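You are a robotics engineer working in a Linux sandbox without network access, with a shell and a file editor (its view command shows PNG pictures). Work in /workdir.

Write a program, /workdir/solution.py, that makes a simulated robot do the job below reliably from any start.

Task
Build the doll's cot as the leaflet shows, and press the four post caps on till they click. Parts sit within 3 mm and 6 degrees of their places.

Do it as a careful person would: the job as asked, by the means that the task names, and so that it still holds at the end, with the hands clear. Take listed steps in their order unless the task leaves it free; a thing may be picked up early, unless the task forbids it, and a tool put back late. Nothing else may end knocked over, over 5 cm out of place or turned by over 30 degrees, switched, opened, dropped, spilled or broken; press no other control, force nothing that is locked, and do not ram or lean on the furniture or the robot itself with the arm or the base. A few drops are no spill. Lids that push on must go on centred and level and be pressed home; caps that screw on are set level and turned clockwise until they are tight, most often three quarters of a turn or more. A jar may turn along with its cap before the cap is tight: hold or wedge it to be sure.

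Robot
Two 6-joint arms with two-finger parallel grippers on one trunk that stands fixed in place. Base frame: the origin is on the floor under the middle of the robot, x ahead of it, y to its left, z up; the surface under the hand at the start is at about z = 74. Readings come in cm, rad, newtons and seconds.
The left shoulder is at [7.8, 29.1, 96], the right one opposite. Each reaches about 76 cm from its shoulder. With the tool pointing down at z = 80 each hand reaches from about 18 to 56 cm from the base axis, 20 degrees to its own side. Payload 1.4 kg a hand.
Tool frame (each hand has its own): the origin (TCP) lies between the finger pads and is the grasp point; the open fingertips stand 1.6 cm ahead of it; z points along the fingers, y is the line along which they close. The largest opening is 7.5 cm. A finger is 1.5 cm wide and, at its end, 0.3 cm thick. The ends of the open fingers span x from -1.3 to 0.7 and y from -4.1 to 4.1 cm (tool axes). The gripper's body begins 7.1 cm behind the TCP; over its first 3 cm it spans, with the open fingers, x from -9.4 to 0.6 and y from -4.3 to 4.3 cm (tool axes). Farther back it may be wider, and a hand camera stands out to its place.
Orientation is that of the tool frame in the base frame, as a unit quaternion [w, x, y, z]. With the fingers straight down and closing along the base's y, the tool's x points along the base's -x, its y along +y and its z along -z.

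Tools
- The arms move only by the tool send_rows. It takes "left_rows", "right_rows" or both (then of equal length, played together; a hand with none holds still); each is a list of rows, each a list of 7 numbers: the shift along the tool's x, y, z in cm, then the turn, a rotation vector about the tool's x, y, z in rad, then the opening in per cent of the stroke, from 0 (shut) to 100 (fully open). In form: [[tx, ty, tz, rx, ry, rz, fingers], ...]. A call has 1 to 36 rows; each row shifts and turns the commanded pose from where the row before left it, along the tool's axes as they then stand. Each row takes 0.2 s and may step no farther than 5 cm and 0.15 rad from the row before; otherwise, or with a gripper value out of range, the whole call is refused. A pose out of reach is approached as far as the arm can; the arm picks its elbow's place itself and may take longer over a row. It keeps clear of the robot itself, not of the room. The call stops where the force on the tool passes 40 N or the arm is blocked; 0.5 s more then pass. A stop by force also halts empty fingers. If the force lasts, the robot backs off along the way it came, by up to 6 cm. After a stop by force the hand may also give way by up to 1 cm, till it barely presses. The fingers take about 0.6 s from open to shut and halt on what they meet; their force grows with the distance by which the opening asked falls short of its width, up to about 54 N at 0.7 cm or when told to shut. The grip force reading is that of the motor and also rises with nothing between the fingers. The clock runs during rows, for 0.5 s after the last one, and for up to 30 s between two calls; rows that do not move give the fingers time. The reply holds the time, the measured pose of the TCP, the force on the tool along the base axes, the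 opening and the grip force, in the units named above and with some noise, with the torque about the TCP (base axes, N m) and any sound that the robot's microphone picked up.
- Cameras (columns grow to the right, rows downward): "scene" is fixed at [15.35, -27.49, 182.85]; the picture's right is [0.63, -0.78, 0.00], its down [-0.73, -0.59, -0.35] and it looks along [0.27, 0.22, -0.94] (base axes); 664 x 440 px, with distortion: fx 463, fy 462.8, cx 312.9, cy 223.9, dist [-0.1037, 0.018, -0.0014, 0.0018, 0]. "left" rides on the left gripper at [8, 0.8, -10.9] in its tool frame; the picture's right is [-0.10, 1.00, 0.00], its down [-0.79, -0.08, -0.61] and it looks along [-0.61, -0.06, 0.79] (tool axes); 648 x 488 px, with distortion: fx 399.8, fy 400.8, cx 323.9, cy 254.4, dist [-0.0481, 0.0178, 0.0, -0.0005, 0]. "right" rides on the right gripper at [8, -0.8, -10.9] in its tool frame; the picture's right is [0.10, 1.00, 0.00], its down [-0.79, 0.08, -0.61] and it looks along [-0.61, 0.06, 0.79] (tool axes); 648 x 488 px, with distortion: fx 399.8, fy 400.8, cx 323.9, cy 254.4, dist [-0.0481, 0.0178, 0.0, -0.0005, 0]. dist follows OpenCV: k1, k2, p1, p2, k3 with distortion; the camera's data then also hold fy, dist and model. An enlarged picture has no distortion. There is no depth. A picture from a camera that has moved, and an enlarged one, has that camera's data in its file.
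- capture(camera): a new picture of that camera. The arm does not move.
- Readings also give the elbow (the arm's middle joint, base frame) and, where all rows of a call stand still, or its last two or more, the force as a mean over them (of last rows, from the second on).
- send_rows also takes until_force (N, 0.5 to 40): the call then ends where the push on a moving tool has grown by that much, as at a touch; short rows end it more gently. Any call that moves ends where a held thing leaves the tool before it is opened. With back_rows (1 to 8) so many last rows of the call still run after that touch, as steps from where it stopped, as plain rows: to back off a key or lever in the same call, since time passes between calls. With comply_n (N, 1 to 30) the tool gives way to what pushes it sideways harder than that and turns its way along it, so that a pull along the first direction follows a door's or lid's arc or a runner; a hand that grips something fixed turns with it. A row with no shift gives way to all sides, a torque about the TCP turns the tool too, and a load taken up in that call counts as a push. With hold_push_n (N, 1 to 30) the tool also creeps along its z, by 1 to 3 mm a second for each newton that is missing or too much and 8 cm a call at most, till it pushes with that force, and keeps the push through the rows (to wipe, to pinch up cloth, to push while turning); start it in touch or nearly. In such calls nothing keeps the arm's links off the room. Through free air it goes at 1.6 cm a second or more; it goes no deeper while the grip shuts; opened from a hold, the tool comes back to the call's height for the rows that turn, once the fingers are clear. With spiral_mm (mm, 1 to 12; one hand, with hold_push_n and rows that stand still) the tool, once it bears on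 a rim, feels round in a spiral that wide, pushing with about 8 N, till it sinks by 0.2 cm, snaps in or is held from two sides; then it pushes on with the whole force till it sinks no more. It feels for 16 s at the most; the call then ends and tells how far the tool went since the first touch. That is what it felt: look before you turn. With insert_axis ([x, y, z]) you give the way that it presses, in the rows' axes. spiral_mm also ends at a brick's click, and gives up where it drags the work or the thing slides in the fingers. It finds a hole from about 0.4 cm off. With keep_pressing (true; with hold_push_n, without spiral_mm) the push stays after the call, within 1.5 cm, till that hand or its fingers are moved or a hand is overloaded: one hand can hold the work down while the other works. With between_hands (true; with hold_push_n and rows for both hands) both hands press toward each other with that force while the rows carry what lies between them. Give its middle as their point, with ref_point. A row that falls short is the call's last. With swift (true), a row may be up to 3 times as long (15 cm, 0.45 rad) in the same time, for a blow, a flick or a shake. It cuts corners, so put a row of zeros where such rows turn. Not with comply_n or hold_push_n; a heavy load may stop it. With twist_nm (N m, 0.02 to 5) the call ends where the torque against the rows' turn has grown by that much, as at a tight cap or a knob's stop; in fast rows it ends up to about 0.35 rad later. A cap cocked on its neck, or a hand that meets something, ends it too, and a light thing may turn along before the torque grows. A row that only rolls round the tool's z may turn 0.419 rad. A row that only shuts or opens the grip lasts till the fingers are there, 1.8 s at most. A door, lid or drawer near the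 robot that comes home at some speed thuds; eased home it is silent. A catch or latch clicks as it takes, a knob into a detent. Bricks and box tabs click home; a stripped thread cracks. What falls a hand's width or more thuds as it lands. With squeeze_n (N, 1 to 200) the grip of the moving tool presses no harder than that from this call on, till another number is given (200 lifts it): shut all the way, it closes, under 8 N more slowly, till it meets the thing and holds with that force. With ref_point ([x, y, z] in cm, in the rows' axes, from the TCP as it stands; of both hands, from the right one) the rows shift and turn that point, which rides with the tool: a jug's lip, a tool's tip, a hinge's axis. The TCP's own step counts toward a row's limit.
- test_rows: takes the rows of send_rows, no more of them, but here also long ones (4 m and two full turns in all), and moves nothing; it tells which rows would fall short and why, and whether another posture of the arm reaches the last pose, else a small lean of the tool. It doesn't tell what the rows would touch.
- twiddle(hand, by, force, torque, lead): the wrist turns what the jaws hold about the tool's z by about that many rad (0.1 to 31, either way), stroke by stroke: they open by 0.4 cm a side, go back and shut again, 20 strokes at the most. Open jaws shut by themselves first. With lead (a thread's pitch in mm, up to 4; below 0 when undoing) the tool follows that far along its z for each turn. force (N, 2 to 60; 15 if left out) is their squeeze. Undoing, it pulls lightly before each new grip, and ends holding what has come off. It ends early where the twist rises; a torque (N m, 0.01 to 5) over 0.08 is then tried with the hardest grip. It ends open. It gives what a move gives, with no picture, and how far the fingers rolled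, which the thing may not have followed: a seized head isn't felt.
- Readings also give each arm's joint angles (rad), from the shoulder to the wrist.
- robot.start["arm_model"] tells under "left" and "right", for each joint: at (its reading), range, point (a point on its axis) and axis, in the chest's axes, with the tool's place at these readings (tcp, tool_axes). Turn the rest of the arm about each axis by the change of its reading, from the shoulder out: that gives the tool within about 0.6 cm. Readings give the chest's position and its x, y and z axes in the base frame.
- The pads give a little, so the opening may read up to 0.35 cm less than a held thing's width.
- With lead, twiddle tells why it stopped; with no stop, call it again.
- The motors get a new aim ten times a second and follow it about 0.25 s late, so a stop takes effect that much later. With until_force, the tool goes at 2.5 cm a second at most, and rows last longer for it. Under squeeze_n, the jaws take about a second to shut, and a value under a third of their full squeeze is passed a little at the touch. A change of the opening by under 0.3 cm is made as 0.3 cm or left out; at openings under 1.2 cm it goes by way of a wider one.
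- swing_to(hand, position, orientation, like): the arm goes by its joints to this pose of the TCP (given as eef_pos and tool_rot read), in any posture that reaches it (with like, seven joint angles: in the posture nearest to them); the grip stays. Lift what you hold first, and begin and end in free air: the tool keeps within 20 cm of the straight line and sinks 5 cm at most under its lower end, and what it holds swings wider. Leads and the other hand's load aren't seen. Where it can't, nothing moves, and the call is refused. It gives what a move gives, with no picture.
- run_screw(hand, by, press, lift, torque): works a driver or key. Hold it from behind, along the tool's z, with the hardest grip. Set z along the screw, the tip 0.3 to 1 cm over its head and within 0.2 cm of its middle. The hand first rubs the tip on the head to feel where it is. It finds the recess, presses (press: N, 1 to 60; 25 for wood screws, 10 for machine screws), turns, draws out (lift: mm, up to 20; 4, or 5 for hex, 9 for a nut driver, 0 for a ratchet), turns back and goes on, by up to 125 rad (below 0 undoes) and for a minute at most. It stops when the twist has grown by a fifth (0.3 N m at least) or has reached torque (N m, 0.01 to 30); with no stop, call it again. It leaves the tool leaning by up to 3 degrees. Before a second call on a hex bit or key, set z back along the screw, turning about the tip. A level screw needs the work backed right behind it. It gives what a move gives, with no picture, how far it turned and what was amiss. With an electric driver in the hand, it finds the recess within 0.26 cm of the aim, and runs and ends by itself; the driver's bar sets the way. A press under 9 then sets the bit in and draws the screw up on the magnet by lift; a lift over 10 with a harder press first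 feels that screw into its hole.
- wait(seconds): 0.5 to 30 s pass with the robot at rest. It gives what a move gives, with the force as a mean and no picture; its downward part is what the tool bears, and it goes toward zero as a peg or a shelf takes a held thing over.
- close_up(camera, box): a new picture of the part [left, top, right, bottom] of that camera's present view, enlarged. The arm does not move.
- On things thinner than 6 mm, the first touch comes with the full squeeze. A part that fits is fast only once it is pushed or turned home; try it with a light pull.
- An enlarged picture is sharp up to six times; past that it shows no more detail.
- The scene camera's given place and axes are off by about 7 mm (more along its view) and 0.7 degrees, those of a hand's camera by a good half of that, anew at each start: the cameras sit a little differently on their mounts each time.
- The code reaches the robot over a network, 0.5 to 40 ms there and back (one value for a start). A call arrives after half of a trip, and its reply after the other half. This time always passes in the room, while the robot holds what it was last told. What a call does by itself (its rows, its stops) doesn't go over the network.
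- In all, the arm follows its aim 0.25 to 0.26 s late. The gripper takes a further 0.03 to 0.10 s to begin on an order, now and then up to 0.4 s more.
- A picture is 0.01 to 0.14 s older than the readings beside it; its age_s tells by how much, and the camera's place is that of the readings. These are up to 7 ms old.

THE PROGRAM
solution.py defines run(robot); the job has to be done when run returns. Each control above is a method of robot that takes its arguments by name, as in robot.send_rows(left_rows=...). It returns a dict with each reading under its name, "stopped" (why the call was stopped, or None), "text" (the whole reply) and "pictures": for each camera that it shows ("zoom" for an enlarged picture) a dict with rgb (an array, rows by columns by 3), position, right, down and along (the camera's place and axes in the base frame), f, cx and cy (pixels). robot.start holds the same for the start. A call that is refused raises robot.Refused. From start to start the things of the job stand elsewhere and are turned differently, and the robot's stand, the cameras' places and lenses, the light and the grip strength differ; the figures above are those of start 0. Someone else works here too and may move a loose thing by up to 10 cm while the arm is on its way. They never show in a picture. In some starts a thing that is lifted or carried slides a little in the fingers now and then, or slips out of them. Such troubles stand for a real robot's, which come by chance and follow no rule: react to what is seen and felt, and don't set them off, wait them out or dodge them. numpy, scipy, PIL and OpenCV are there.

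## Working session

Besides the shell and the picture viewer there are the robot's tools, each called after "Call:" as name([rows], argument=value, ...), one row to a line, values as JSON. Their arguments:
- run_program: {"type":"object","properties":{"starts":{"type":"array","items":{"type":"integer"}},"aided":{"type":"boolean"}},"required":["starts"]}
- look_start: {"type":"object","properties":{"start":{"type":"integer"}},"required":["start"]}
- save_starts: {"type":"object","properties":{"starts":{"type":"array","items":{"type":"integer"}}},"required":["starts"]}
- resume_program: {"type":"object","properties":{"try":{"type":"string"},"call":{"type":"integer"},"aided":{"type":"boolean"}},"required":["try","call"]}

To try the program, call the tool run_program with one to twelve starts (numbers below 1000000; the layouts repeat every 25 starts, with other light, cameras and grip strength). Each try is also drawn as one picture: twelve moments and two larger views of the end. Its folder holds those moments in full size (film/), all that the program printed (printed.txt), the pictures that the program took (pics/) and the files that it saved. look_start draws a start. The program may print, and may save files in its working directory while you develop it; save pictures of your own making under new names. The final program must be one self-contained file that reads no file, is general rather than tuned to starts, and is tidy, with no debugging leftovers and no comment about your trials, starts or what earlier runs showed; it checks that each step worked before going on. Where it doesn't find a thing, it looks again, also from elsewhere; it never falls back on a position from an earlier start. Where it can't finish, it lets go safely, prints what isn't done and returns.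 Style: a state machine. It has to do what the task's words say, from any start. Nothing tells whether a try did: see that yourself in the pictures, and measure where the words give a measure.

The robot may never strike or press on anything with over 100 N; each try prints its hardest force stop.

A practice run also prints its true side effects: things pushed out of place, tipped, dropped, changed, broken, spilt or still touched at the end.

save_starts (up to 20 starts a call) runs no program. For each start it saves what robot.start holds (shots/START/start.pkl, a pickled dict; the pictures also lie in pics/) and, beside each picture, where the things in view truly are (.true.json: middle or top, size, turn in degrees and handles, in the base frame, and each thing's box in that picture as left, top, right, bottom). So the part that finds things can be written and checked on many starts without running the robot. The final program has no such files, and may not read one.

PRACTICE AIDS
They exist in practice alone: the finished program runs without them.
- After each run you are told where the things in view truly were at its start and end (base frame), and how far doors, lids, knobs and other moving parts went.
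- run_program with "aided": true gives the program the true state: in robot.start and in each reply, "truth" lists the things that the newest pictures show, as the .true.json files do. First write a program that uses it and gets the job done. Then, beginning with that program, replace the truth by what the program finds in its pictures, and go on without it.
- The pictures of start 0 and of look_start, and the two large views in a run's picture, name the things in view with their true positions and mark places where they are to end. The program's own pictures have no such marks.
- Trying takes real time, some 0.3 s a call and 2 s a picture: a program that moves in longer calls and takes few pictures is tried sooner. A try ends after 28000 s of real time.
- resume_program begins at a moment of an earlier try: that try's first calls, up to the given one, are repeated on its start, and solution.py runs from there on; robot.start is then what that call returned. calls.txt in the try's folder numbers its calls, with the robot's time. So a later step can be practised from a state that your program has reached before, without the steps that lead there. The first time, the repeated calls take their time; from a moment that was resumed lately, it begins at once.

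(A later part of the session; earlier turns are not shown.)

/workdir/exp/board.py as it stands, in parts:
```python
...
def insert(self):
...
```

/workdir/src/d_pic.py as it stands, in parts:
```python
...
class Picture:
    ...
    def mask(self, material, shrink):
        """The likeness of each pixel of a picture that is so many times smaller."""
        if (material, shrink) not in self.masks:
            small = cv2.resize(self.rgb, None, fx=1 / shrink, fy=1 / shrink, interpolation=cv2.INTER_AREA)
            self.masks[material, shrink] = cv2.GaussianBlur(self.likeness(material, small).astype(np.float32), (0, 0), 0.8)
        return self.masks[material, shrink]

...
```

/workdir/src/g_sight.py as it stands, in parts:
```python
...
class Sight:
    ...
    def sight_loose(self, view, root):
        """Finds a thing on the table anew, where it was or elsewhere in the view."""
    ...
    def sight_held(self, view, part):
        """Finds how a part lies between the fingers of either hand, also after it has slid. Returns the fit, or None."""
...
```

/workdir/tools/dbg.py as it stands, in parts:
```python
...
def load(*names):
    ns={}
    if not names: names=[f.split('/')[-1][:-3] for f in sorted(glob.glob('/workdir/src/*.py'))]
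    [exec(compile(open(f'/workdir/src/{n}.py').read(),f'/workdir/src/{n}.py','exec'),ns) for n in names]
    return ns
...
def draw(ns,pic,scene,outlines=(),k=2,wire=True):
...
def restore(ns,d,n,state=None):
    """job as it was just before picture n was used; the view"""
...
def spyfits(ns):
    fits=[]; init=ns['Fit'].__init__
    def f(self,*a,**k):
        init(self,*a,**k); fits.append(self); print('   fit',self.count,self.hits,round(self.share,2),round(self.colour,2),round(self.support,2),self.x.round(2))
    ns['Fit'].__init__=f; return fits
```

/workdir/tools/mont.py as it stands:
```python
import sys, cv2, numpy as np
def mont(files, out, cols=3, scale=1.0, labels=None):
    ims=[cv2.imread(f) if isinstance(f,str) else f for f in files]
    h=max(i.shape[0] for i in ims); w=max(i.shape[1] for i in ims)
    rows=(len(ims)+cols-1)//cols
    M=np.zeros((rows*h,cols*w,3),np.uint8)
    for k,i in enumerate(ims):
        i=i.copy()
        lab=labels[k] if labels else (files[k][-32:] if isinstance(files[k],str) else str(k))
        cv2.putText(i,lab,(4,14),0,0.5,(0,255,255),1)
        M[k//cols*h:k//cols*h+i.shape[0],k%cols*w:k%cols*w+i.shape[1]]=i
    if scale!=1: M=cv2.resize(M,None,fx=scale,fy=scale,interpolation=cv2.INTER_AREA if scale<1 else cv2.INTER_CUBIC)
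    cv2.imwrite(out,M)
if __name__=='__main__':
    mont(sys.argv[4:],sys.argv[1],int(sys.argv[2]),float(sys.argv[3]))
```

```bash
cd /workdir; cat src/d_pic.py; sed -n 1,60p src/c_parts.py
```

```text
# ---------------------------------------------------------------- pictures


def ramp(value, zero, one):
    return np.clip((value - zero) / (one - zero), 0, 1)


def chroma(rgb):
    """Warmth (red over blue), greenness and brightness, all logarithmic."""
    r, g, b = np.moveaxis(np.log(np.maximum(rgb, 0) + 6), -1, 0)
    return r - b, g - (r + b) / 2, (r + g + b) / 3


class Picture:
    """A picture with its lens."""

    def __init__(self, data, grey=None):
        self.rgb = np.asarray(data["rgb"], np.float32)
        self.height, self.width = self.rgb.shape[:2]
        self.f = np.array([data["f"], data.get("fy", data["f"])], float)
        self.centre = np.array([data["cx"], data["cy"]], float)
        self.dist = np.asarray(data.get("dist", np.zeros(5)), float)
        self.grey = self.find_grey() if grey is None else grey
        self.masks = {}

    def find_grey(self):
        """The colour cast, taken from the many grey things in view."""
        warm, green, bright = chroma(cv2.resize(self.rgb, None, fx=0.2, fy=0.2, interpolation=cv2.INTER_AREA))
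        grey = np.array([-0.08, 0.02])
        for width in (0.3, 0.15, 0.12):
            near = (abs(warm - grey[0]) < width) & (abs(green - grey[1]) < 0.08) & (bright < 5.4)
            if near.any():
                grey = np.array([np.median(warm[near]), np.median(green[near])])
        return grey

    def bend(self, xy):
        k1, k2, p1, p2, k3 = self.dist
        x, y = xy[..., 0], xy[..., 1]
        r2 = np.minimum(x * x + y * y, 2.0)
        k = 1 + r2 * (k1 + r2 * (k2 + r2 * k3))
        return np.stack([x * k + 2 * p1 * x * y + p2 * (r2 + 2 * x * x),
                         y * k + 2 * p2 * x * y + p1 * (r2 + 2 * y * y)], -1)

    def project(self, points):
        return self.bend(points[..., :2] / np.maximum(points[..., 2:], 0.5)) * self.f + self.centre

    def rays(self, pixels):
        bent = (np.asarray(pixels, float) - self.centre) / self.f
        xy = bent.copy()
        for _ in range(6):
            xy += bent - self.bend(xy)
        return unit(np.concatenate([xy, np.ones_like(xy[..., :1])], -1))

    def inside(self, pixels, margin=0.0):
        return ((pixels >= margin) & (pixels <= [self.width - 1 - margin, self.height - 1 - margin])).all(-1)

    def sample(self, pixels):
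        at = np.asarray(pixels, np.float32)
        return cv2.remap(self.rgb, at[..., 0], at[..., 1], cv2.INTER_CUBIC, borderMode=cv2.BORDER_REPLICATE)

    def likeness(self, material, rgb):
        """Grows by about one from the surroundings to the material."""
        warm, green, bright = chroma(rgb)
        warm, green = warm - self.grey[0], green - self.grey[1]
        if material == WOOD:
            return ramp(warm, 0.12, 0.45) * ramp(green, -0.1, -0.02)
        if material == BROWN:
            return ramp(warm, 0.1, 0.35) * ramp(green, -0.2, -0.12)
        if material == BLUE:
            return ramp(warm, -0.1, -0.27)
        if material == YELLOW:
            return ramp(warm, 0.2, 0.5) * ramp(green - 0.15 * warm, 0.03, 0.09)
        if material == PINK:
            return ramp(green, -0.06, -0.16)
        if material == GREEN:
            return ramp(green - 0.3 * np.maximum(warm, 0), 0.05, 0.14)
        tint = np.minimum(np.hypot(np.maximum(abs(warm) - 0.1, 0), 2 * np.maximum(abs(green) - 0.03, 0)), 0.5)
        if material == WHITE:
            return 1.6 * bright - 2.5 * tint
        if material == METAL:
            return -1.6 * bright - 2.0 * tint
        return -1.2 * bright

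    def mask(self, material, shrink):
        """The likeness of each pixel of a picture that is so many times smaller."""
        if (material, shrink) not in self.masks:
            small = cv2.resize(self.rgb, None, fx=1 / shrink, fy=1 / shrink, interpolation=cv2.INTER_AREA)
            self.masks[material, shrink] = cv2.GaussianBlur(self.likeness(material, small).astype(np.float32), (0, 0), 0.8)
        return self.masks[material, shrink]

    def cover(self, scene, shrink):
        """Which pixels of a picture that is so many times smaller the scene's bodies cover."""
        covered = np.zeros((self.height // shrink, self.width // shrink), np.uint8)
        for body, T in scene:
            for solid in body.solids:
                corners = apply(T, solid.corners)
                if (corners[:, 2] > 1).sum() > 2:
                    pixels = np.clip(self.project(corners[corners[:, 2] > 1]), -3000, 3000) / shrink
                    cv2.fillConvexPoly(covered, cv2.convexHull(pixels.astype(np.int32)), 1)
        return cv2.dilate(covered, np.ones((3, 3), np.uint8)) > 0


class Outline:
    """Points on the visible edges of one body of a scene, and where the picture shows them.

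    They lie on its silhouette and its creases. The `faint` ones have the same material on both sides.
    """

    def __init__(self, picture, scene, index, most=700):
        body, T = scene[index]
        self.picture, self.index = picture, index
        points, normals = apply(T, body.samples[:, :3]), body.samples[:, 6:].reshape(-1, 2, 3) @ T[:3, :3].T
        facing = (np.einsum("nij,nj->ni", normals, points) < 0).sum(1)
        creases = body.creases & (facing == 2)
        pixels = picture.project(points)
        keep = np.flatnonzero(((facing == 1) | creases) & (points[:, 2] > 2) & picture.inside(pixels, 4))
        if len(keep) > 3 * most:
            keep = keep[np.linspace(0, len(keep) - 1, 3 * most).astype(int)]
        points, pixels, creases = points[keep], pixels[keep], creases[keep]
        along = unit(picture.project(points + 0.02 * body.samples[keep, 3:6] @ T[:3, :3].T) - pixels)
        across = along[:, ::-1] * [1, -1]
        across *= np.where(((picture.project(points + 0.02 * normals[keep].sum(1)) - pixels) * across).sum(1) < 0, -1, 1)[:, None]
        probes = np.vstack([pixels + d * across for d in (-0.3, -2.0 - 2.0 * creases[:, None], 1.0, 3.0 + creases[:, None])])
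        depth, material = (v.reshape(4, -1) for v in cast(scene, picture.rays(probes)))
        own = body.materials[keep]
        seen = (depth[0] > np.linalg.norm(points, axis=1) - 0.9) & (material[:2] == own).all(0)
        alike, behind = material[2:] == own, depth[2:].min(0) - np.minimum(depth[0], 1e3)
        seen &= (behind > -0.9) & np.where(creases, alike.all(0), ~alike.any(0) | (behind > 1.5))
        self.points, self.materials, self.faint = body.samples[keep[seen], :3], own[seen], alike.any(0)[seen]
        self.blur = np.hypot(0.9, 0.025 * picture.f[0] / points[seen, 2])
        self.pixels, self.across = pixels[seen], across[seen]
        self.found, self.coloured, self.targets = np.zeros(seen.sum(), bool), np.zeros(seen.sum(), bool), self.pixels

    def search(self, reach):
        """Looks across each point, up to reach pixels, for where its material ends, else for any sharp edge."""
        if not len(self.points):
            return self
        step, half = 0.5, int(2 * reach) + 9
        offsets = np.arange(-half, half + 1) * step
        at = self.pixels[:, None] + offsets[:, None] * self.across[:, None]
        aside = self.across[:, None, ::-1] * [1, -1]
        rgb = sum(self.picture.sample(at + k * aside) for k in (-1, 0, 1)) / 3
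        like = np.zeros(rgb.shape[:2])
        for material in np.unique(self.materials):
            like[self.materials == material] = self.picture.likeness(material, rgb[self.materials == material])
        like, logs = (ndimage.gaussian_filter1d(v, 1.0, axis=1) for v in (like, np.log(np.maximum(rgb, 0) + 20)))
        drop = (like[:, 6:-12] - like[:, 12:-6]) * ~self.faint[:, None]
        sharp = np.linalg.norm(1.5 * (logs[:, 6:-12] - logs[:, 12:-6]) - 0.5 * (logs[:, :-18] - logs[:, 18:]), axis=2)
        usable = self.picture.inside(at[:, 9:-9], 2)
        strength = (np.tanh(drop) + 0.4 * np.tanh(sharp / 0.2)) * usable * np.exp(-0.5 * (offsets[9:-9] / (reach + 1)) ** 2)
        rows, best = np.arange(len(at)), strength.argmax(1)
        self.coloured = (usable & (drop > 0.3))[rows, best]
        self.found = self.coloured | (usable & (sharp > 0.09) & (drop > -0.3))[rows, best]
        window = rgb[rows[:, None], best[:, None] + np.arange(2, 17)]
        contrast = unit(window[:, 1:4].mean(1) - window[:, -4:-1].mean(1))
        slope = np.maximum(-np.diff(np.einsum("nkc,nc->nk", window, contrast), axis=1), 0)
        places, middle = np.arange(-6.5, 7) * step, np.zeros(len(best))
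        for _ in range(3):
            weight = slope ** 2 * np.exp(-0.5 * ((places - middle[:, None]) / 1.3) ** 2) + 1e-9
            middle = weight @ places / weight.sum(1)
        self.targets = self.pixels + (offsets[best + 9] + middle)[:, None] * self.across
        return self

    def misses(self, T):
        """How far the found edges lie from the body's outline at this pose; one is what blur and rounded edges explain."""
        return ((self.picture.project(apply(T, self.points)) - self.targets) * self.across).sum(1) / self.blur


def joined(outlines, name):
    return np.concatenate([getattr(outline, name) for outline in outlines])


class Fit:
    """Moves the first bodies of `scene_of(x)` till their outlines lie on the picture's edges.

    x is drawn to zero with the spreads `sigma`; `reaches` are the search widths in turn. `share` is the part of
    the outlines that the picture confirms, `colour` the part that has the right colour too, and `support` the
    share for the way of moving that is confirmed least.
    """

    def __init__(self, picture, scene_of, sigma, reaches=(12, 6, 3, 2), tracked=1, start=None):
        sigma = np.asarray(sigma, float)
        self.x = np.zeros(len(sigma)) if start is None else start
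        held = np.diag(sigma ** -2.0)
        for reach in reaches:
            scene = scene_of(self.x)
            self.outlines = [Outline(picture, scene, i).search(reach) for i in range(tracked)]
            found, coloured, faint = (joined(self.outlines, name) for name in ("found", "coloured", "faint"))
            trust, miss = np.where(coloured, 0.25, 0.1 * found), self.misses(scene)
            slope = np.array([self.misses(scene_of(self.x + 1e-4 * e)) - miss for e in np.diag(sigma)]).T / (1e-4 * sigma)
            for scale in (reach / 2, reach / 4, max(reach / 6, 0.5)):
                weight = trust / (1 + (miss / scale) ** 2) ** 2 / max(scale, 1.0) ** 2
                self.info = slope.T @ (slope * weight[:, None]) + held
                self.x = self.x - np.linalg.solve(self.info, slope.T @ (weight * miss) + held @ self.x)
                miss = self.misses(scene_of(self.x))
        self.scene = scene_of(self.x)
        hit = found & (abs(miss) < 1.2)
        due = hit | ~faint
        self.count, self.hits, self.share = due.sum(), hit.sum(), hit.sum() / max(due.sum(), 1)
        self.colour = (hit & coloured).sum() / max((~faint).sum(), 1)
        self.support = linalg.eigh(slope[hit].T @ slope[hit] + held, slope[due].T @ slope[due] + held, eigvals_only=True)[0]

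    def misses(self, scene):
        return np.concatenate([o.misses(scene[o.index][1]) for o in self.outlines])

    def good(self, count, share=0.5, support=0.2):
        return self.count >= count and self.share >= share and self.colour >= 0.75 * share and self.support >= support


def slide(picture, scene, reach=60, rolls=(0.0,), shrink=2, tracked=1):
    """The turn before the camera that best lays the first bodies' outlines on their colours, and its score."""
    outlines = [Outline(picture, scene, i, most=200) for i in range(tracked)]
    pixels, across, materials, faint = (joined(outlines, name) for name in ("pixels", "across", "materials", "faint"))
    used = np.flatnonzero((materials != HOLE) & ~faint)
    if len(used) < 10:
        return np.eye(4), 0.0
    used = used[np.linspace(0, len(used) - 1, min(len(used), 500 // shrink)).astype(int)]
    pixels, across, materials = pixels[used], across[used], materials[used]
    r = max(int(reach / shrink), 1)
    pad = r + 80 // shrink
    masks = {material: np.pad(picture.mask(material, shrink), pad, mode="edge") for material in set(materials)}
    middle, best = pixels.mean(0), (-np.inf,)

    def patch(material, at):
        return masks[material][at[1] - r:at[1] + r + 1, at[0] - r:at[0] + r + 1]

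    for roll in rolls:
        R = turn(z=roll)[:2, :2]
        turned = middle + (pixels - middle) @ R.T
        inner, outer = (((turned + 0.5 + d * shrink * across @ R.T) // shrink).astype(int) + pad for d in (-1.4, 1.4))
        score = sum(np.minimum(patch(m, i) - patch(m, o), 1) for m, i, o in zip(materials, inner, outer)) / len(used)
        v, u = np.unravel_index(score.argmax(), score.shape)
        if score[v, u] > best[0]:
            best = (float(score[v, u]), roll, middle + shrink * np.array([u - r, v - r]))
    score, roll, reached = best
    was, now = picture.rays(middle), picture.rays(reached)
    return turn(*(now * roll)) @ turn(*np.cross(was, now)), score


# ---------------------------------------------------------------- the kit

TABLE = 74.0
BOTH = (-1, 1)
POST_X, POST_Y, POST_TOP, PIN_TOP, RAIL_TOP = 11.9, 6.4, 13.5, 16.0, 5.0
HOLES_X = (-6.9, -2.3, 2.3, 6.9)
TENON = 1.2


def block(xs, ys, zs, rounding=0.0):
    """The room that a piece takes: its middle, its half sizes, and a radius round its upright edges."""
    spans = np.array([xs, ys, zs], float)
    return np.r_[spans.mean(1), abs(spans[:, 1] - spans[:, 0]) / 2, rounding]


def column(x, y, zs, radius):
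    return block((x, x), (y, y), zs, radius)


class Kind:
    """A sort of thing: how it looks and the room it takes. Its origin is under its middle."""

    def __init__(self, name, material, solids, blocks, symmetry=math.pi):
        self.name, self.material, self.body, self.symmetry = name, material, Body(solids), symmetry
        self.blocks = np.array(blocks)
        self.half = abs(self.body.corners).max(0)[:2]
        self.height = self.body.corners[:, 2].max()


def frame_kind():
    solids, blocks = [], []
    for s in BOTH:
        side, end = ((-10.9, 10.9), (s * 5.3, s * 7.5), (3, RAIL_TOP)), ((s * 10.8, s * 13), (-5.4, 5.4), (3, RAIL_TOP))
        solids += [box(*side, WOOD), box(*end, WOOD), box((-10.9, 10.9), (s * 4.3, s * 5.3), (3, 3.8), WOOD)]
        blocks += [block(*side), block(*end), block((-10.9, 10.9), (s * 4.3, s * 5.3), (3, 4.5))]
    for sx, sy in itertools.product(BOTH, BOTH):
        x, y, wide = sx * POST_X, sy * POST_Y, (sx * 10.8, sx * 13)
        solids += [box(wide, (sy * 5.3, sy * 7.5), (0, RAIL_TOP), WOOD),
                   box(wide, (sy * 5.83, sy * 7.5), (RAIL_TOP, POST_TOP), WOOD),
                   round_solid(x, y, [(0.4, POST_TOP), (0.4, PIN_TOP - 0.15), (0.25, PIN_TOP)], WOOD)]
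        solids += [box((x + k * 0.37, x + k * 1.1), (sy * 5.3, sy * 5.83), (RAIL_TOP, POST_TOP), WOOD) for k in BOTH]
        solids += [box((sx * a, sx * b), (sy * 4.3, sy * 5.3), (3.8, 4.5), WOOD) for a, b in ((1.87, 4.93), (8.67, 10.8))]
        solids += [hole(sx * h, y, RAIL_TOP, 0.4) for h in HOLES_X[2:]]
        blocks += [block(wide, (sy * 5.3, sy * 7.5), (0, POST_TOP)), column(x, y, (POST_TOP, PIN_TOP), 0.4)]
    return Kind("frame", WOOD, solids, blocks)


def board_kind(name, material, side, top):
    def height(y):
        return top - (top - side) * (y / 5.75) ** 2

    outline = [(-5.75, 0), (5.75, 0)] + [(y, height(y)) for y in np.linspace(-5.75, 5.75, 13)]
    blocks = [block((-0.3, 0.3), (-y, y), (0, height(y - 1.0))) for y in (5.75, 4.4, 2.6)]
    return Kind(name, material, [Solid([(0.3 * s, y, z) for s in BOTH for y, z in outline], material)], blocks)


def plain_kind(name, material, x, y, height, extra=()):
    spans = (-x, x), (-y, y), (0, height)
```

```bash
cd /workdir; cat > /tmp/a.py <<'E'
import sys; sys.path.insert(0,'/workdir/tools')
from dbg import *
ns=load(); d='runs/027_start101'
fits=spyfits(ns); ims=[]
for n in (140,141,136):
    job,v=restore(ns,d,n)
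    print(n, v.hand, v.picture.grey)
    fits.clear()
    if n==136:
        job.sight.sight_loose(v,job.errand.thing.root)
    else:
        job.sight.sight_held(v,job.held)
    f=fits[0]
    ims.append(draw(ns,v.picture,f.scene,f.outlines,k=1,wire=False))
    ims.append(cv2.cvtColor(np.clip((v.picture.mask(ns['WHITE'],1)-5.5)*80,0,255).astype(np.uint8),cv2.COLOR_GRAY2BGR))
mont(ims,'/tmp/m.png',2,0.9)
E
python3 /tmp/a.py
```

```text
140 right [0.057 0.021]
   fit 42 37 0.88 0.29 0.8 [ 0.02  0.01 -0.14  0.07  0.06  0.  ]
   fit 42 36 0.86 0.24 0.5 [ 0.03 -0.07 -0.01  0.01  0.04  0.  ]
   fit 42 36 0.86 0.29 0.5 [ 0.03 -0.07 -0.01  0.01  0.03  0.  ]
141 left [-0.018  0.037]
   fit 128 22 0.17 0.03 0.14 [-0.21  0.24  0.04 -0.12  0.03  0.  ]
   fit 134 63 0.47 0.11 0.21 [-0.08  0.32  0.18 -0.41  0.03  0.  ]
   fit 135 64 0.47 0.13 0.21 [-0.05  0.32  0.24 -0.41  0.03  0.  ]
136 right [0.057 0.021]
   fit 478 418 0.87 0.66 0.23 [-0.05 -0.04  0.15  0.    0.01  0.01]
   fit 478 418 0.87 0.66 0.21 [-0.02 -0.29  0.15  0.    0.01  0.01]
   fit 434 184 0.42 0.27 0.14 [ 0.13 -0.23 -0.08 -0.    0.    0.01]
   fit 296 95 0.32 0.26 0.04 [ 0.25  0.3  -0.06 -0.    0.    0.02]
   fit 308 107 0.35 0.3 0.05 [ 0.43 -0.42  0.07 -0.    0.    0.01]
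   fit 497 157 0.32 0.17 0.11 [ 0.05  0.42  0.02 -0.    0.   -0.03]
```

View /tmp/m.png

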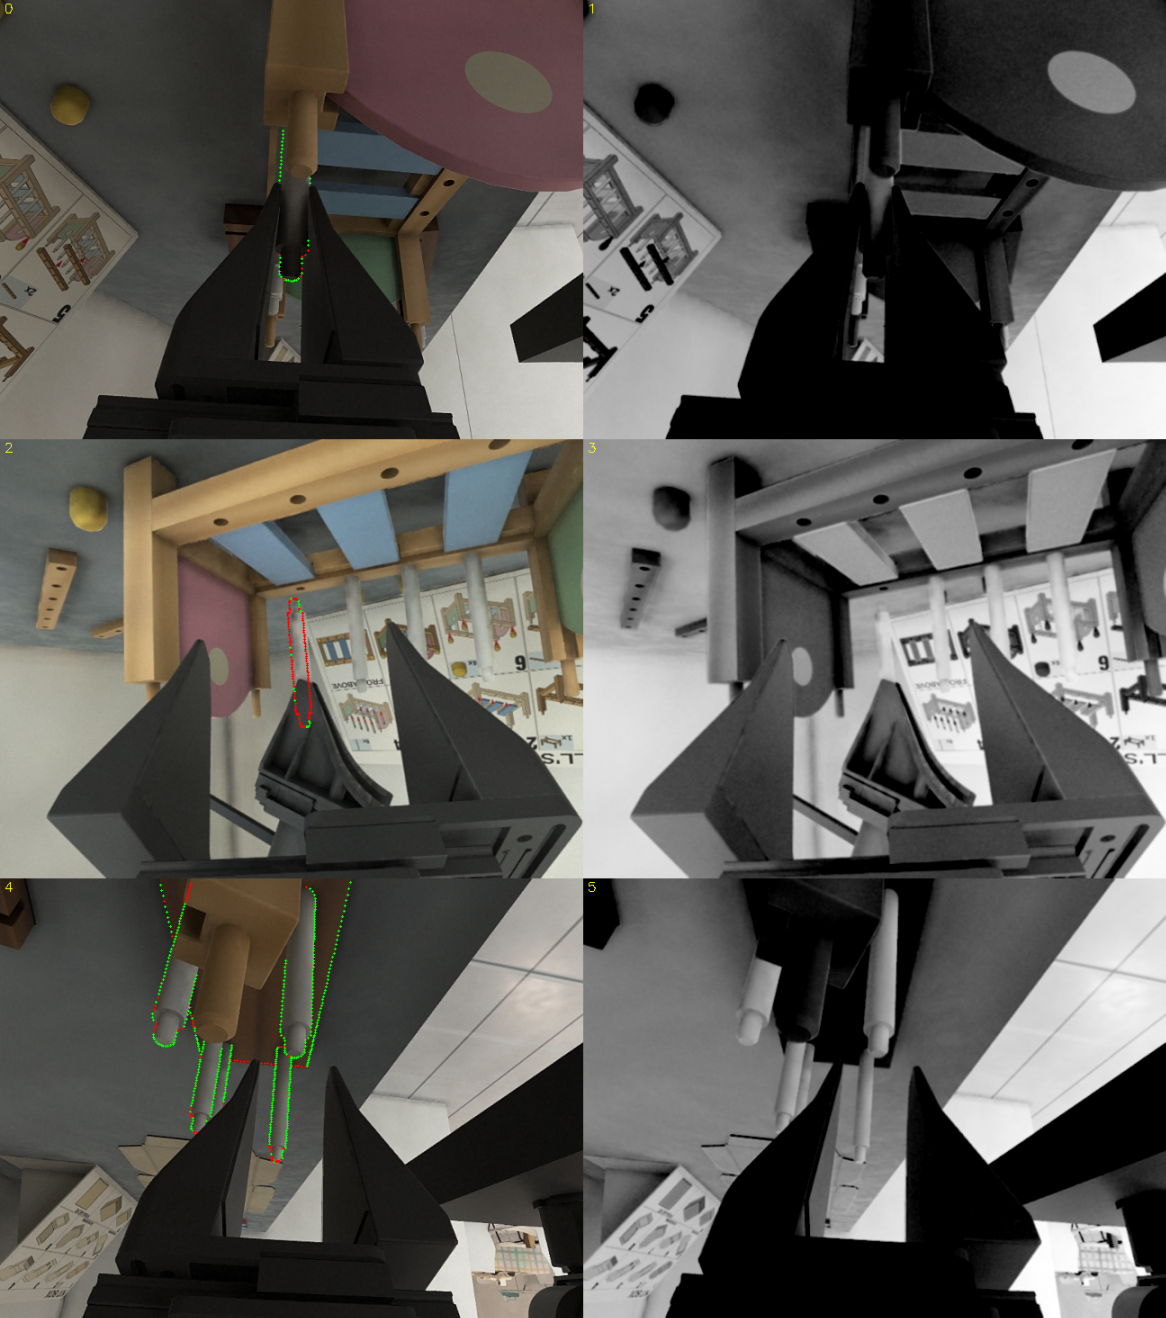

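```bash
cd /workdir; awk -F'[][ ]' '$2>=50 && $2<215' runs/027_start111/log.txt | cut -c1-200 | grep -v "frame in" | head -80
```

```text
[50 p19 20s] == choose
[50 p19 20s] == approach right slat [ 59. -29.] to [ 55.  -27.7  73.8] pitch 0.30 at [-2.4  0.1  2.1] cost 18.1
[53 p20 20s]   loose slat 20 n=102 0.91 0.90 0.76 x=0.2
[55 p21 20s]   loose slat 21 n=95 0.96 0.93 0.66 x=0.3
[55 p21 20s] change [ 0.064 -0.152 -0.126 -0.     0.001  0.004]
[55 p21 20s] == drag
[57 p21 20s] descent [ 0.009 -0.181 -0.112  0.006 -0.005 -0.031]
[58 p21 20s] touch [ 0.117  0.179  0.055 -0.006  0.012  0.054] [0.9, 0.2, 3.6]
[59 p21 20s] drawn [-0.36   0.075  0.063  0.003  0.122  0.048] [4.7, 0.1, 1.7]
[64 p22 21s]   loose slat 22 n=102 0.92 0.91 0.80 x=0.4
[64 p22 21s] dragged [-0.517 -0.031  0.064  0.     0.001 -0.005]
[64 p22 21s] == choose
[64 p22 22s] == approach right slat [ 51. -63.] to [6.8 0.  3.8] pitch 0.45 at [0.  0.  1.8] cost 11.5
[67 p23 22s]   loose slat 23 n=78 1.00 1.00 1.00 x=0.3
[69 p24 22s]   loose slat 24 n=82 1.00 1.00 1.00 x=0.2
[69 p24 22s] change [-0.025  0.53  -0.1   -0.     0.     0.003]
[69 p24 22s] == grip
[73 p24 22s] descent [ 0.025 -0.048 -0.129 -0.015 -0.023 -0.012]
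[74 p24 22s] grasp miss [-0.003 -0.049 -0.069 -0.016 -0.026 -0.018]
[76 p24 22s] opening 3.48 3.6
[77 p24 22s] == carry right slat [ 51. -62.] to [6.8 0.  3.8] pitch 0.45 at [0.  0.  1.8] cost 11.5
[81 p26 23s]   held in 26 n=83 1.00 1.00 1.00 x=0.7 [ 0.066  0.006 -0.017  0.002 -0.003  0.002] ERR (array([ 0.02,  0.07, -0.16]), 14)
[83 p27 23s]   held in 27 n=87 0.99 0.97 0.92 x=0.2 [ 0.063  0.003 -0.019  0.002 -0.003  0.002] ERR (array([ 0.01,  0.18, -0.18]), 1)
[83 p27 23s] == enter
[90 p28 23s]   held in 28 n=83 0.99 0.92 0.93 x=0.2 [ 0.061  0.002 -0.018  0.003 -0.004  0.002] ERR (array([-0.03,  0.17, -0.12]), 0)
[90 p28 23s] miss [ 0.247  0.02   0.226  0.017 -0.029 -0.011] seen [ 0.264 -0.008  0.223  0.015 -0.024 -0.014]
[95 p29 23s]   held in 29 n=87 0.99 0.95 0.93 x=0.1 [ 0.06   0.002 -0.018  0.003 -0.004  0.002] ERR (array([-0.06,  0.14, -0.13]), 2)
[95 p29 23s] miss [-0.435 -0.263 -0.4   -0.066  0.146 -0.005] seen [-0.423 -0.288 -0.374 -0.065  0.15  -0.01 ]
[101 p30 23s]   held in 30 n=84 1.00 0.95 1.00 x=0.1 [ 0.058  0.002 -0.016  0.004 -0.004  0.002] ERR (array([-0.04,  0.1 , -0.04]), 1)
[101 p30 23s] miss [-0.233 -0.038  0.029 -0.029  0.074 -0.003] seen [-0.144 -0.149  0.043 -0.029  0.069 -0.015]
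[106 p30 24s]   press -0.33870078586947727
[109 p31 24s]   held in 31 n=87 0.99 0.92 0.93 x=0.1 [ 0.059  0.002 -0.016  0.003 -0.004  0.002] ERR (array([-0.05,  0.18, -0.07]), 2)
[116 p32 24s]   held in 32 n=83 1.00 0.95 1.00 x=0.1 [ 0.058  0.001 -0.017  0.004 -0.004  0.001] ERR (array([-0.08,  0.08, -0.3 ]), 1)
[116 p32 24s] miss [ 0.053  0.143 -0.17   0.004  0.014  0.019] seen [ 0.092  0.086 -0.097  0.007  0.012  0.014]
[121 p33 24s]   held in 33 n=87 0.99 0.94 0.93 x=0.1 [ 0.059  0.001 -0.018  0.004 -0.004  0.001] ERR (array([-0.07,  0.17, -0.12]), 1)
[121 p33 24s] miss [-0.208 -0.043 -0.16  -0.019  0.095  0.018] seen [-0.205 -0.006 -0.182 -0.017  0.095  0.021]
[126 p34 24s]   held in 34 n=83 1.00 0.94 1.00 x=0.1 [ 0.059  0.001 -0.017  0.004 -0.004  0.001] ERR (array([-0.02,  0.23, -0.15]), 0)
[126 p34 24s] miss [ 0.039 -0.107  0.137 -0.026  0.009  0.01 ] seen [-0.029 -0.078  0.054 -0.033  0.023  0.014]
[131 p34 24s]   press -0.2172856616961667
[134 p35 24s]   held in 35 n=89 0.98 0.78 0.90 x=0.5 [-0.031  0.    -0.03   0.004  0.049 -0.   ] ERR (array([-0.02,  0.13, -0.07]), 3)
[140 p36 25s]   held in 36 n=82 1.00 0.77 1.00 x=0.1 [-0.031  0.    -0.03   0.005  0.049 -0.001] ERR (array([-0.06,  0.18, -0.06]), 0)
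[140 p36 25s] miss [ 0.036  0.035  0.183 -0.016  0.027  0.022] seen [ 0.101 -0.044  0.163 -0.018  0.029  0.009]
[145 p37 25s]   held in 37 n=83 0.99 0.83 0.92 x=0.1 [-0.032  0.001 -0.029  0.005  0.05  -0.001] ERR (array([ 0.  ,  0.12, -0.15]), 1)
[145 p37 25s] miss [-0.055  0.017 -0.096 -0.01   0.056  0.007] seen [-0.075 -0.002 -0.146 -0.012  0.066  0.006]
[150 p37 25s]   press -0.19164753067265394
[153 p38 25s]   held in 38 n=88 1.00 0.66 1.00 x=0.5 [-0.111  0.004 -0.048  0.004  0.102 -0.002] ERR (array([-0.02,  0.17, -0.07]), 3)
[159 p39 25s]   held in 39 n=85 1.00 0.66 1.00 x=0.1 [-0.117  0.003 -0.044  0.003  0.102 -0.002] ERR (array([-0.04,  0.16, -0.11]), 0)
[159 p39 25s] miss [-0.067 -0.039 -0.24  -0.033  0.053 -0.008] seen [-0.027 -0.177 -0.288 -0.035  0.054 -0.024]
[164 p40 25s]   held in 40 n=88 1.00 0.69 1.00 x=0.1 [-0.121  0.003 -0.042  0.003  0.102 -0.002] ERR (array([-0.01,  0.18, -0.14]), 1)
[164 p40 25s] miss [-0.391 -0.113 -0.343 -0.046  0.146  0.022] seen [-0.367 -0.104 -0.36  -0.042  0.138  0.019]
[169 p41 26s]   held in 41 n=89 0.99 0.65 0.96 x=0.1 [-0.125  0.002 -0.038  0.002  0.103 -0.002] ERR (array([-0.06,  0.13, -0.05]), 0)
[169 p41 26s] miss [-0.006  0.038 -0.007 -0.004  0.047  0.016] seen [-0.018  0.054  0.045  0.001  0.045  0.017]
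[174 p41 26s]   press -0.5826660271260522
[174 p41 26s] == seat
[175 p41 26s]   down 0.3361907128125807
[176 p41 26s]   home 0.1767636413363931 [-6.5, -1.5, 5.6] 
[177 p41 26s]   home 0.058409822658404664 [4.3, 2.2, 11.8] 
[180 p41 26s] == check
[181 p42 26s] placed 82 0.41 [ 0.012  0.    -0.114 -0.004 -0.001 -0.001] (array([-0.06,  0.17, -0.6 ]), 7) 0.39 other 98 34 [ 0.023 -0.063  0.459 -0.111 -0.031  0.001]
[184 p43 26s] placed 88 0.35 [ 0.005  0.001  0.141  0.002  0.001 -0.001] (array([-0.06,  0.17, -0.6 ]), 7) 0.23 other 119 31 [ 0.08  -0.086 -0.705 -0.125 -0.001 -0.002]
[184 p43 26s] TROUBLE the slat sits askew
[184 p43 26s] == recover
[186 p43 26s] == choose
[186 p43 27s] == approach right slat [ 55. -28.] to [6.8 0.  3.8] pitch 0.45 at [0.  0.  1.8] cost 15.3
[189 p44 27s]   loose slat 44 n=112 0.92 0.91 0.77 x=0.2
[191 p45 27s]   loose slat 45 n=98 0.99 0.99 0.92 x=0.1
[191 p45 27s] change [-0.052 -0.005  0.021 -0.001  0.     0.007]
[191 p45 27s] == grip
[195 p45 27s] descent [ 0.479 -0.041  0.325 -0.007 -0.082 -0.033]
[198 p45 27s] grasp miss [-0.131  0.006 -0.034  0.01   0.06  -0.007]
[200 p45 27s] opening 3.48 3.6
[201 p45 27s] == carry right slat [ 56. -28.] to [6.8 0.  3.8] pitch 0.45 at [0.  0.  1.8] cost 15.3
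[205 p47 27s]   held in 47 n=77 0.99 0.99 0.95 x=1.0 [-0.053  0.     0.04   0.003  0.002  0.008] ERR (array([-0.07,  0.12, -0.06]), 16)
[207 p48 27s]   held in 48 n=72 1.00 0.98 1.00 x=0.3 [-0.06  -0.004  0.044  0.002  0.002  0.009] ERR (array([-0.02,  0.14, -0.14]), 1)
[207 p48 27s] == enter
[214 p49 28s]   held in 49 n=76 1.00 0.73 1.00 x=1.0 [-0.235 -0.009  0.081  0.     0.107  0.003] ERR (array([-0.01,  0.12, -0.09]), 6)
[214 p49 28s] miss [ 0.023 -0.09  -0.473 -0.039  0.045  0.002] seen [ 0.021 -0.118 -0.514  0.571  0.206 -0.034]
```

View /workdir/runs/027_start111/film.png

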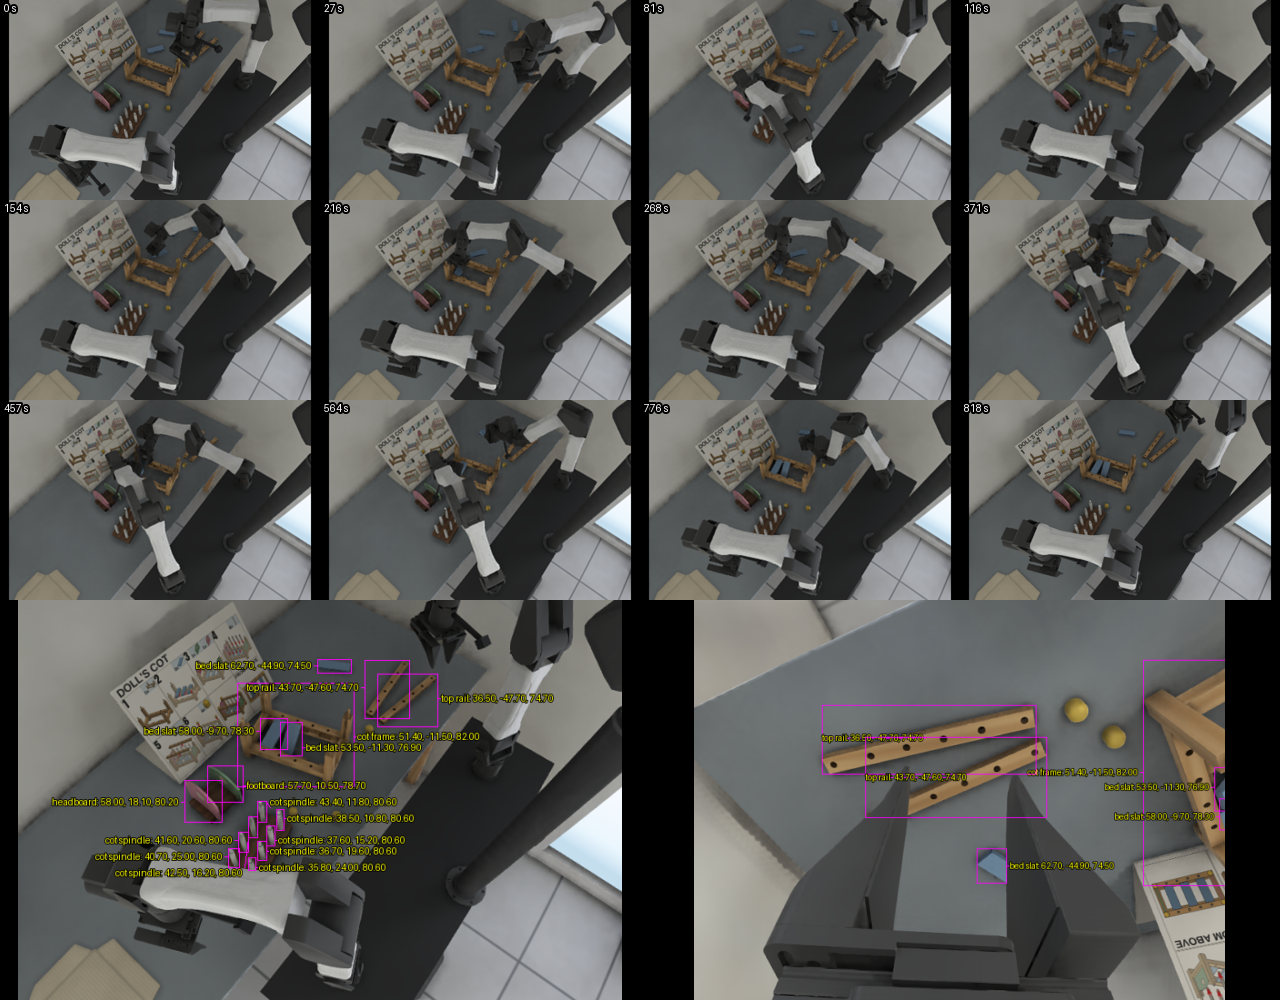

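```bash
cd /workdir; grep -l "left the tool" runs/*/log.txt; for f in $(grep -l "left the tool" runs/*/log.txt); do echo "## $f"; grep -B7 -A3 "STOPPED.*left the tool" $f | grep -E "== (carry|grip|set_down|hand_over|enter)|STOPPED|LOST|HEARD|opening|held in" | cut -c1-170 | head -12; done; ls -d runs/*/ | wc -l; for d in runs/*/; do [ -f $d/log.txt ] && echo -n "$(basename $d):$(grep -c '== grip' $d/log.txt) "; done
```

```text
runs/026_start18/log.txt
runs/027_start102/log.txt
runs/027_start103/log.txt
runs/027_start110/log.txt
## runs/026_start18/log.txt
[107 p32 38s] == grip
[115 p32 38s] opening 3.49 3.6
[116 p32 38s] STOPPED stopped in row 5 (right hand): the held thing left the tool; the commanded pose is now the measured one
[118 p32 38s] LOST slat [ 63.723 -62.561  76.085]
## runs/027_start102/log.txt
[952 p212 87s] == grip
[961 p212 87s] opening 2.13 2.2
[962 p212 87s] == carry right top rail [ 73. -45.] to [ 0.  -6.4 13.5] pitch 0.75 at [ 4.6 -0.   1.7] cost 9.6
[963 p212 87s] STOPPED stopped in row 6 (right hand): the held thing left the tool; the commanded pose is now the measured one
[965 p212 87s] LOST top rail [ 68.703 -43.745  83.011]
## runs/027_start103/log.txt
[1263 p253 82s]   held in 253 n=55 0.93 0.87 0.83 x=1.1 [ 0.194 -0.018 -0.7   -0.004  0.051  0.005] ERR (array([-5.06, -0.  ,  9.22]), 0)
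[1270 p255 83s]   held in 254 n=51 0.78 0.78 0.43 x=1.0 [ 0.099 -0.011 -1.259 -0.005  0.058  0.005] ERR (array([-5.03,  0.05,  9.32]), 0)
[1270 p255 83s]   held in 255 n=46 0.93 0.93 0.81 x=1.0 [ 0.161 -0.017 -0.638 -0.007  0.047  0.006] ERR (array([-5.19,  0.01,  8.72]), 0)
[1271 p255 83s] STOPPED stopped in row 2 (right hand): the held thing left the tool; the commanded pose is now the measured one
[1271 p255 83s] HEARD thud
[1272 p255 83s] HEARD thud, thud
[1337 p278 106s] STOPPED stopped in row 9 (right hand): the held thing left the tool; the commanded pose is now the measured one
[1339 p278 106s] LOST post cap [ 33.307 -20.819  96.229]
## runs/027_start110/log.txt
[897 p181 71s] == grip
[904 p181 71s] opening 2.08 2.3
[905 p181 71s] == carry right post cap [ 35. -15.] to [11.9 -6.4 14.9] pitch 0.75 at [0.  0.  1.8] cost 4.8
[909 p183 71s]   held in 183 n=67 0.87 0.87 0.79 x=0.4 [-0.009  0.016 -0.029 -0.001 -0.     0.001] ERR (array([-7.22,  1.19,  7.33]), 0)
[910 p183 71s] STOPPED stopped in row 10 (right hand): the held thing left the tool; the commanded pose is now the measured one
[910 p183 71s] HEARD thud, thud
81
013_start0:0 013_start1:0 013_start2:0 013_start3:0 014_start10:0 014_start11:0 014_start4:0 014_start5:0 014_start6:0 014_start7:0 014_start8:0 014_start9:0 015_start12:0 015_start13:0 015_start14:0 015_start15:0 015_start16:0 015_start17:0 015_start18:0 015_start19:0 015_start20:0 015_start21:0 015_start22:0 015_start23:0 016_start22:0 016_start9:0 017_start15:2 017_start22:1 017_start5:8 017_start6:6 018_start15:6 018_start22:18 018_start5:3 018_start6:3 019_start22:0 020_start22:0 021_start15:1 021_start22:1 021_start5:1 021_start6:1 022_start15:1 022_start22:1 022_start5:1 022_start6:1 023_start5:0 024_start18:0 024_start6:0 025_start0:2 025_start12:7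 025_start21:5 025_start9:2 026_start0:6 026_start18:12 026_start21:8 026_start9:5 027_start101:21 027_start102:23 027_start103:26 027_start104:20 027_start110:22 027_start111:2 027_start112:32 027_start124:24 
```

```bash
cd /workdir; awk -F'[][ ]' '$2>=144 && $2<160' runs/027_start124/log.txt | cut -c1-420 | grep -v "frame in" | head -30; echo; awk -F'[][ ]' '$2>=288 && $2<320' runs/027_start101/log.txt | cut -c1-200 | grep -E "loose|change"
```

```text
[144 p38 20s] placed 80 1.0 [-0.001 -0.003 -0.048  0.001  0.     0.002] (array([-0. , -0.1,  0. ]), 0) 0.99 other 80 80 [-0.015 -0.003 -0.046  0.001 -0.     0.003]
[144 p38 20s] == choose
[144 p38 21s] == approach left slat [ 23. -23.] to [ 6.8 -0.   3.8] pitch 0.45 at [0.  0.  1.8] cost 6.9
[149 p39 21s]   loose slat 39 n=110 0.95 0.95 0.85 x=0.2
[151 p40 21s]   loose slat 40 n=78 1.00 1.00 1.00 x=0.2
[151 p40 21s] change [-0.001  0.127  0.116  0.001  0.    -0.009]
[151 p40 21s] == grip
[154 p40 21s] TEXT ["left hand out of reach, approached as far as the arm can: row 3 (row 3: the arm would meet the robot's body; short by 0.4 cm and 0.0 rad)"]
[155 p40 21s] TROUBLE the left arm fell short
[155 p40 21s] == recover
[157 p40 21s] == choose
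[157 p40 21s] == approach left slat [ 23. -24.] to [ 6.8 -0.   3.8] pitch 0.45 at [0.  0.  1.8] cost 9.4

[293 p67 40s]   loose board rack 67 n=308 0.97 0.95 0.90 x=0.2
[295 p68 41s]   loose board rack 68 n=50 0.86 0.86 0.62 x=0.3
[295 p68 41s] change [-0.1   -1.736  0.03   0.003  0.001 -0.014]
[299 p69 42s]   loose board rack 69 n=300 0.96 0.92 0.87 x=0.7
[299 p69 42s] change [-0.079  1.735  0.026 -0.001  0.     0.015]
[302 p70 43s]   loose board rack 70 n=308 0.97 0.96 0.93 x=0.1
[304 p71 43s]   loose board rack 71 n=52 0.90 0.90 0.76 x=0.3
[304 p71 43s] change [ 0.09  -1.508 -0.04   0.001 -0.    -0.012]
[308 p72 43s]   loose board rack 72 n=307 0.98 0.97 0.94 x=1.6
[308 p72 43s] change [-0.123  1.5    0.051 -0.001  0.001  0.012]
[311 p73 44s]   loose board rack 73 n=308 0.97 0.96 0.92 x=0.1
[313 p74 44s]   loose board rack 74 n=51 0.92 0.92 0.74 x=0.2
[313 p74 44s] change [ 0.129 -1.429 -0.044  0.001 -0.001 -0.014]
```

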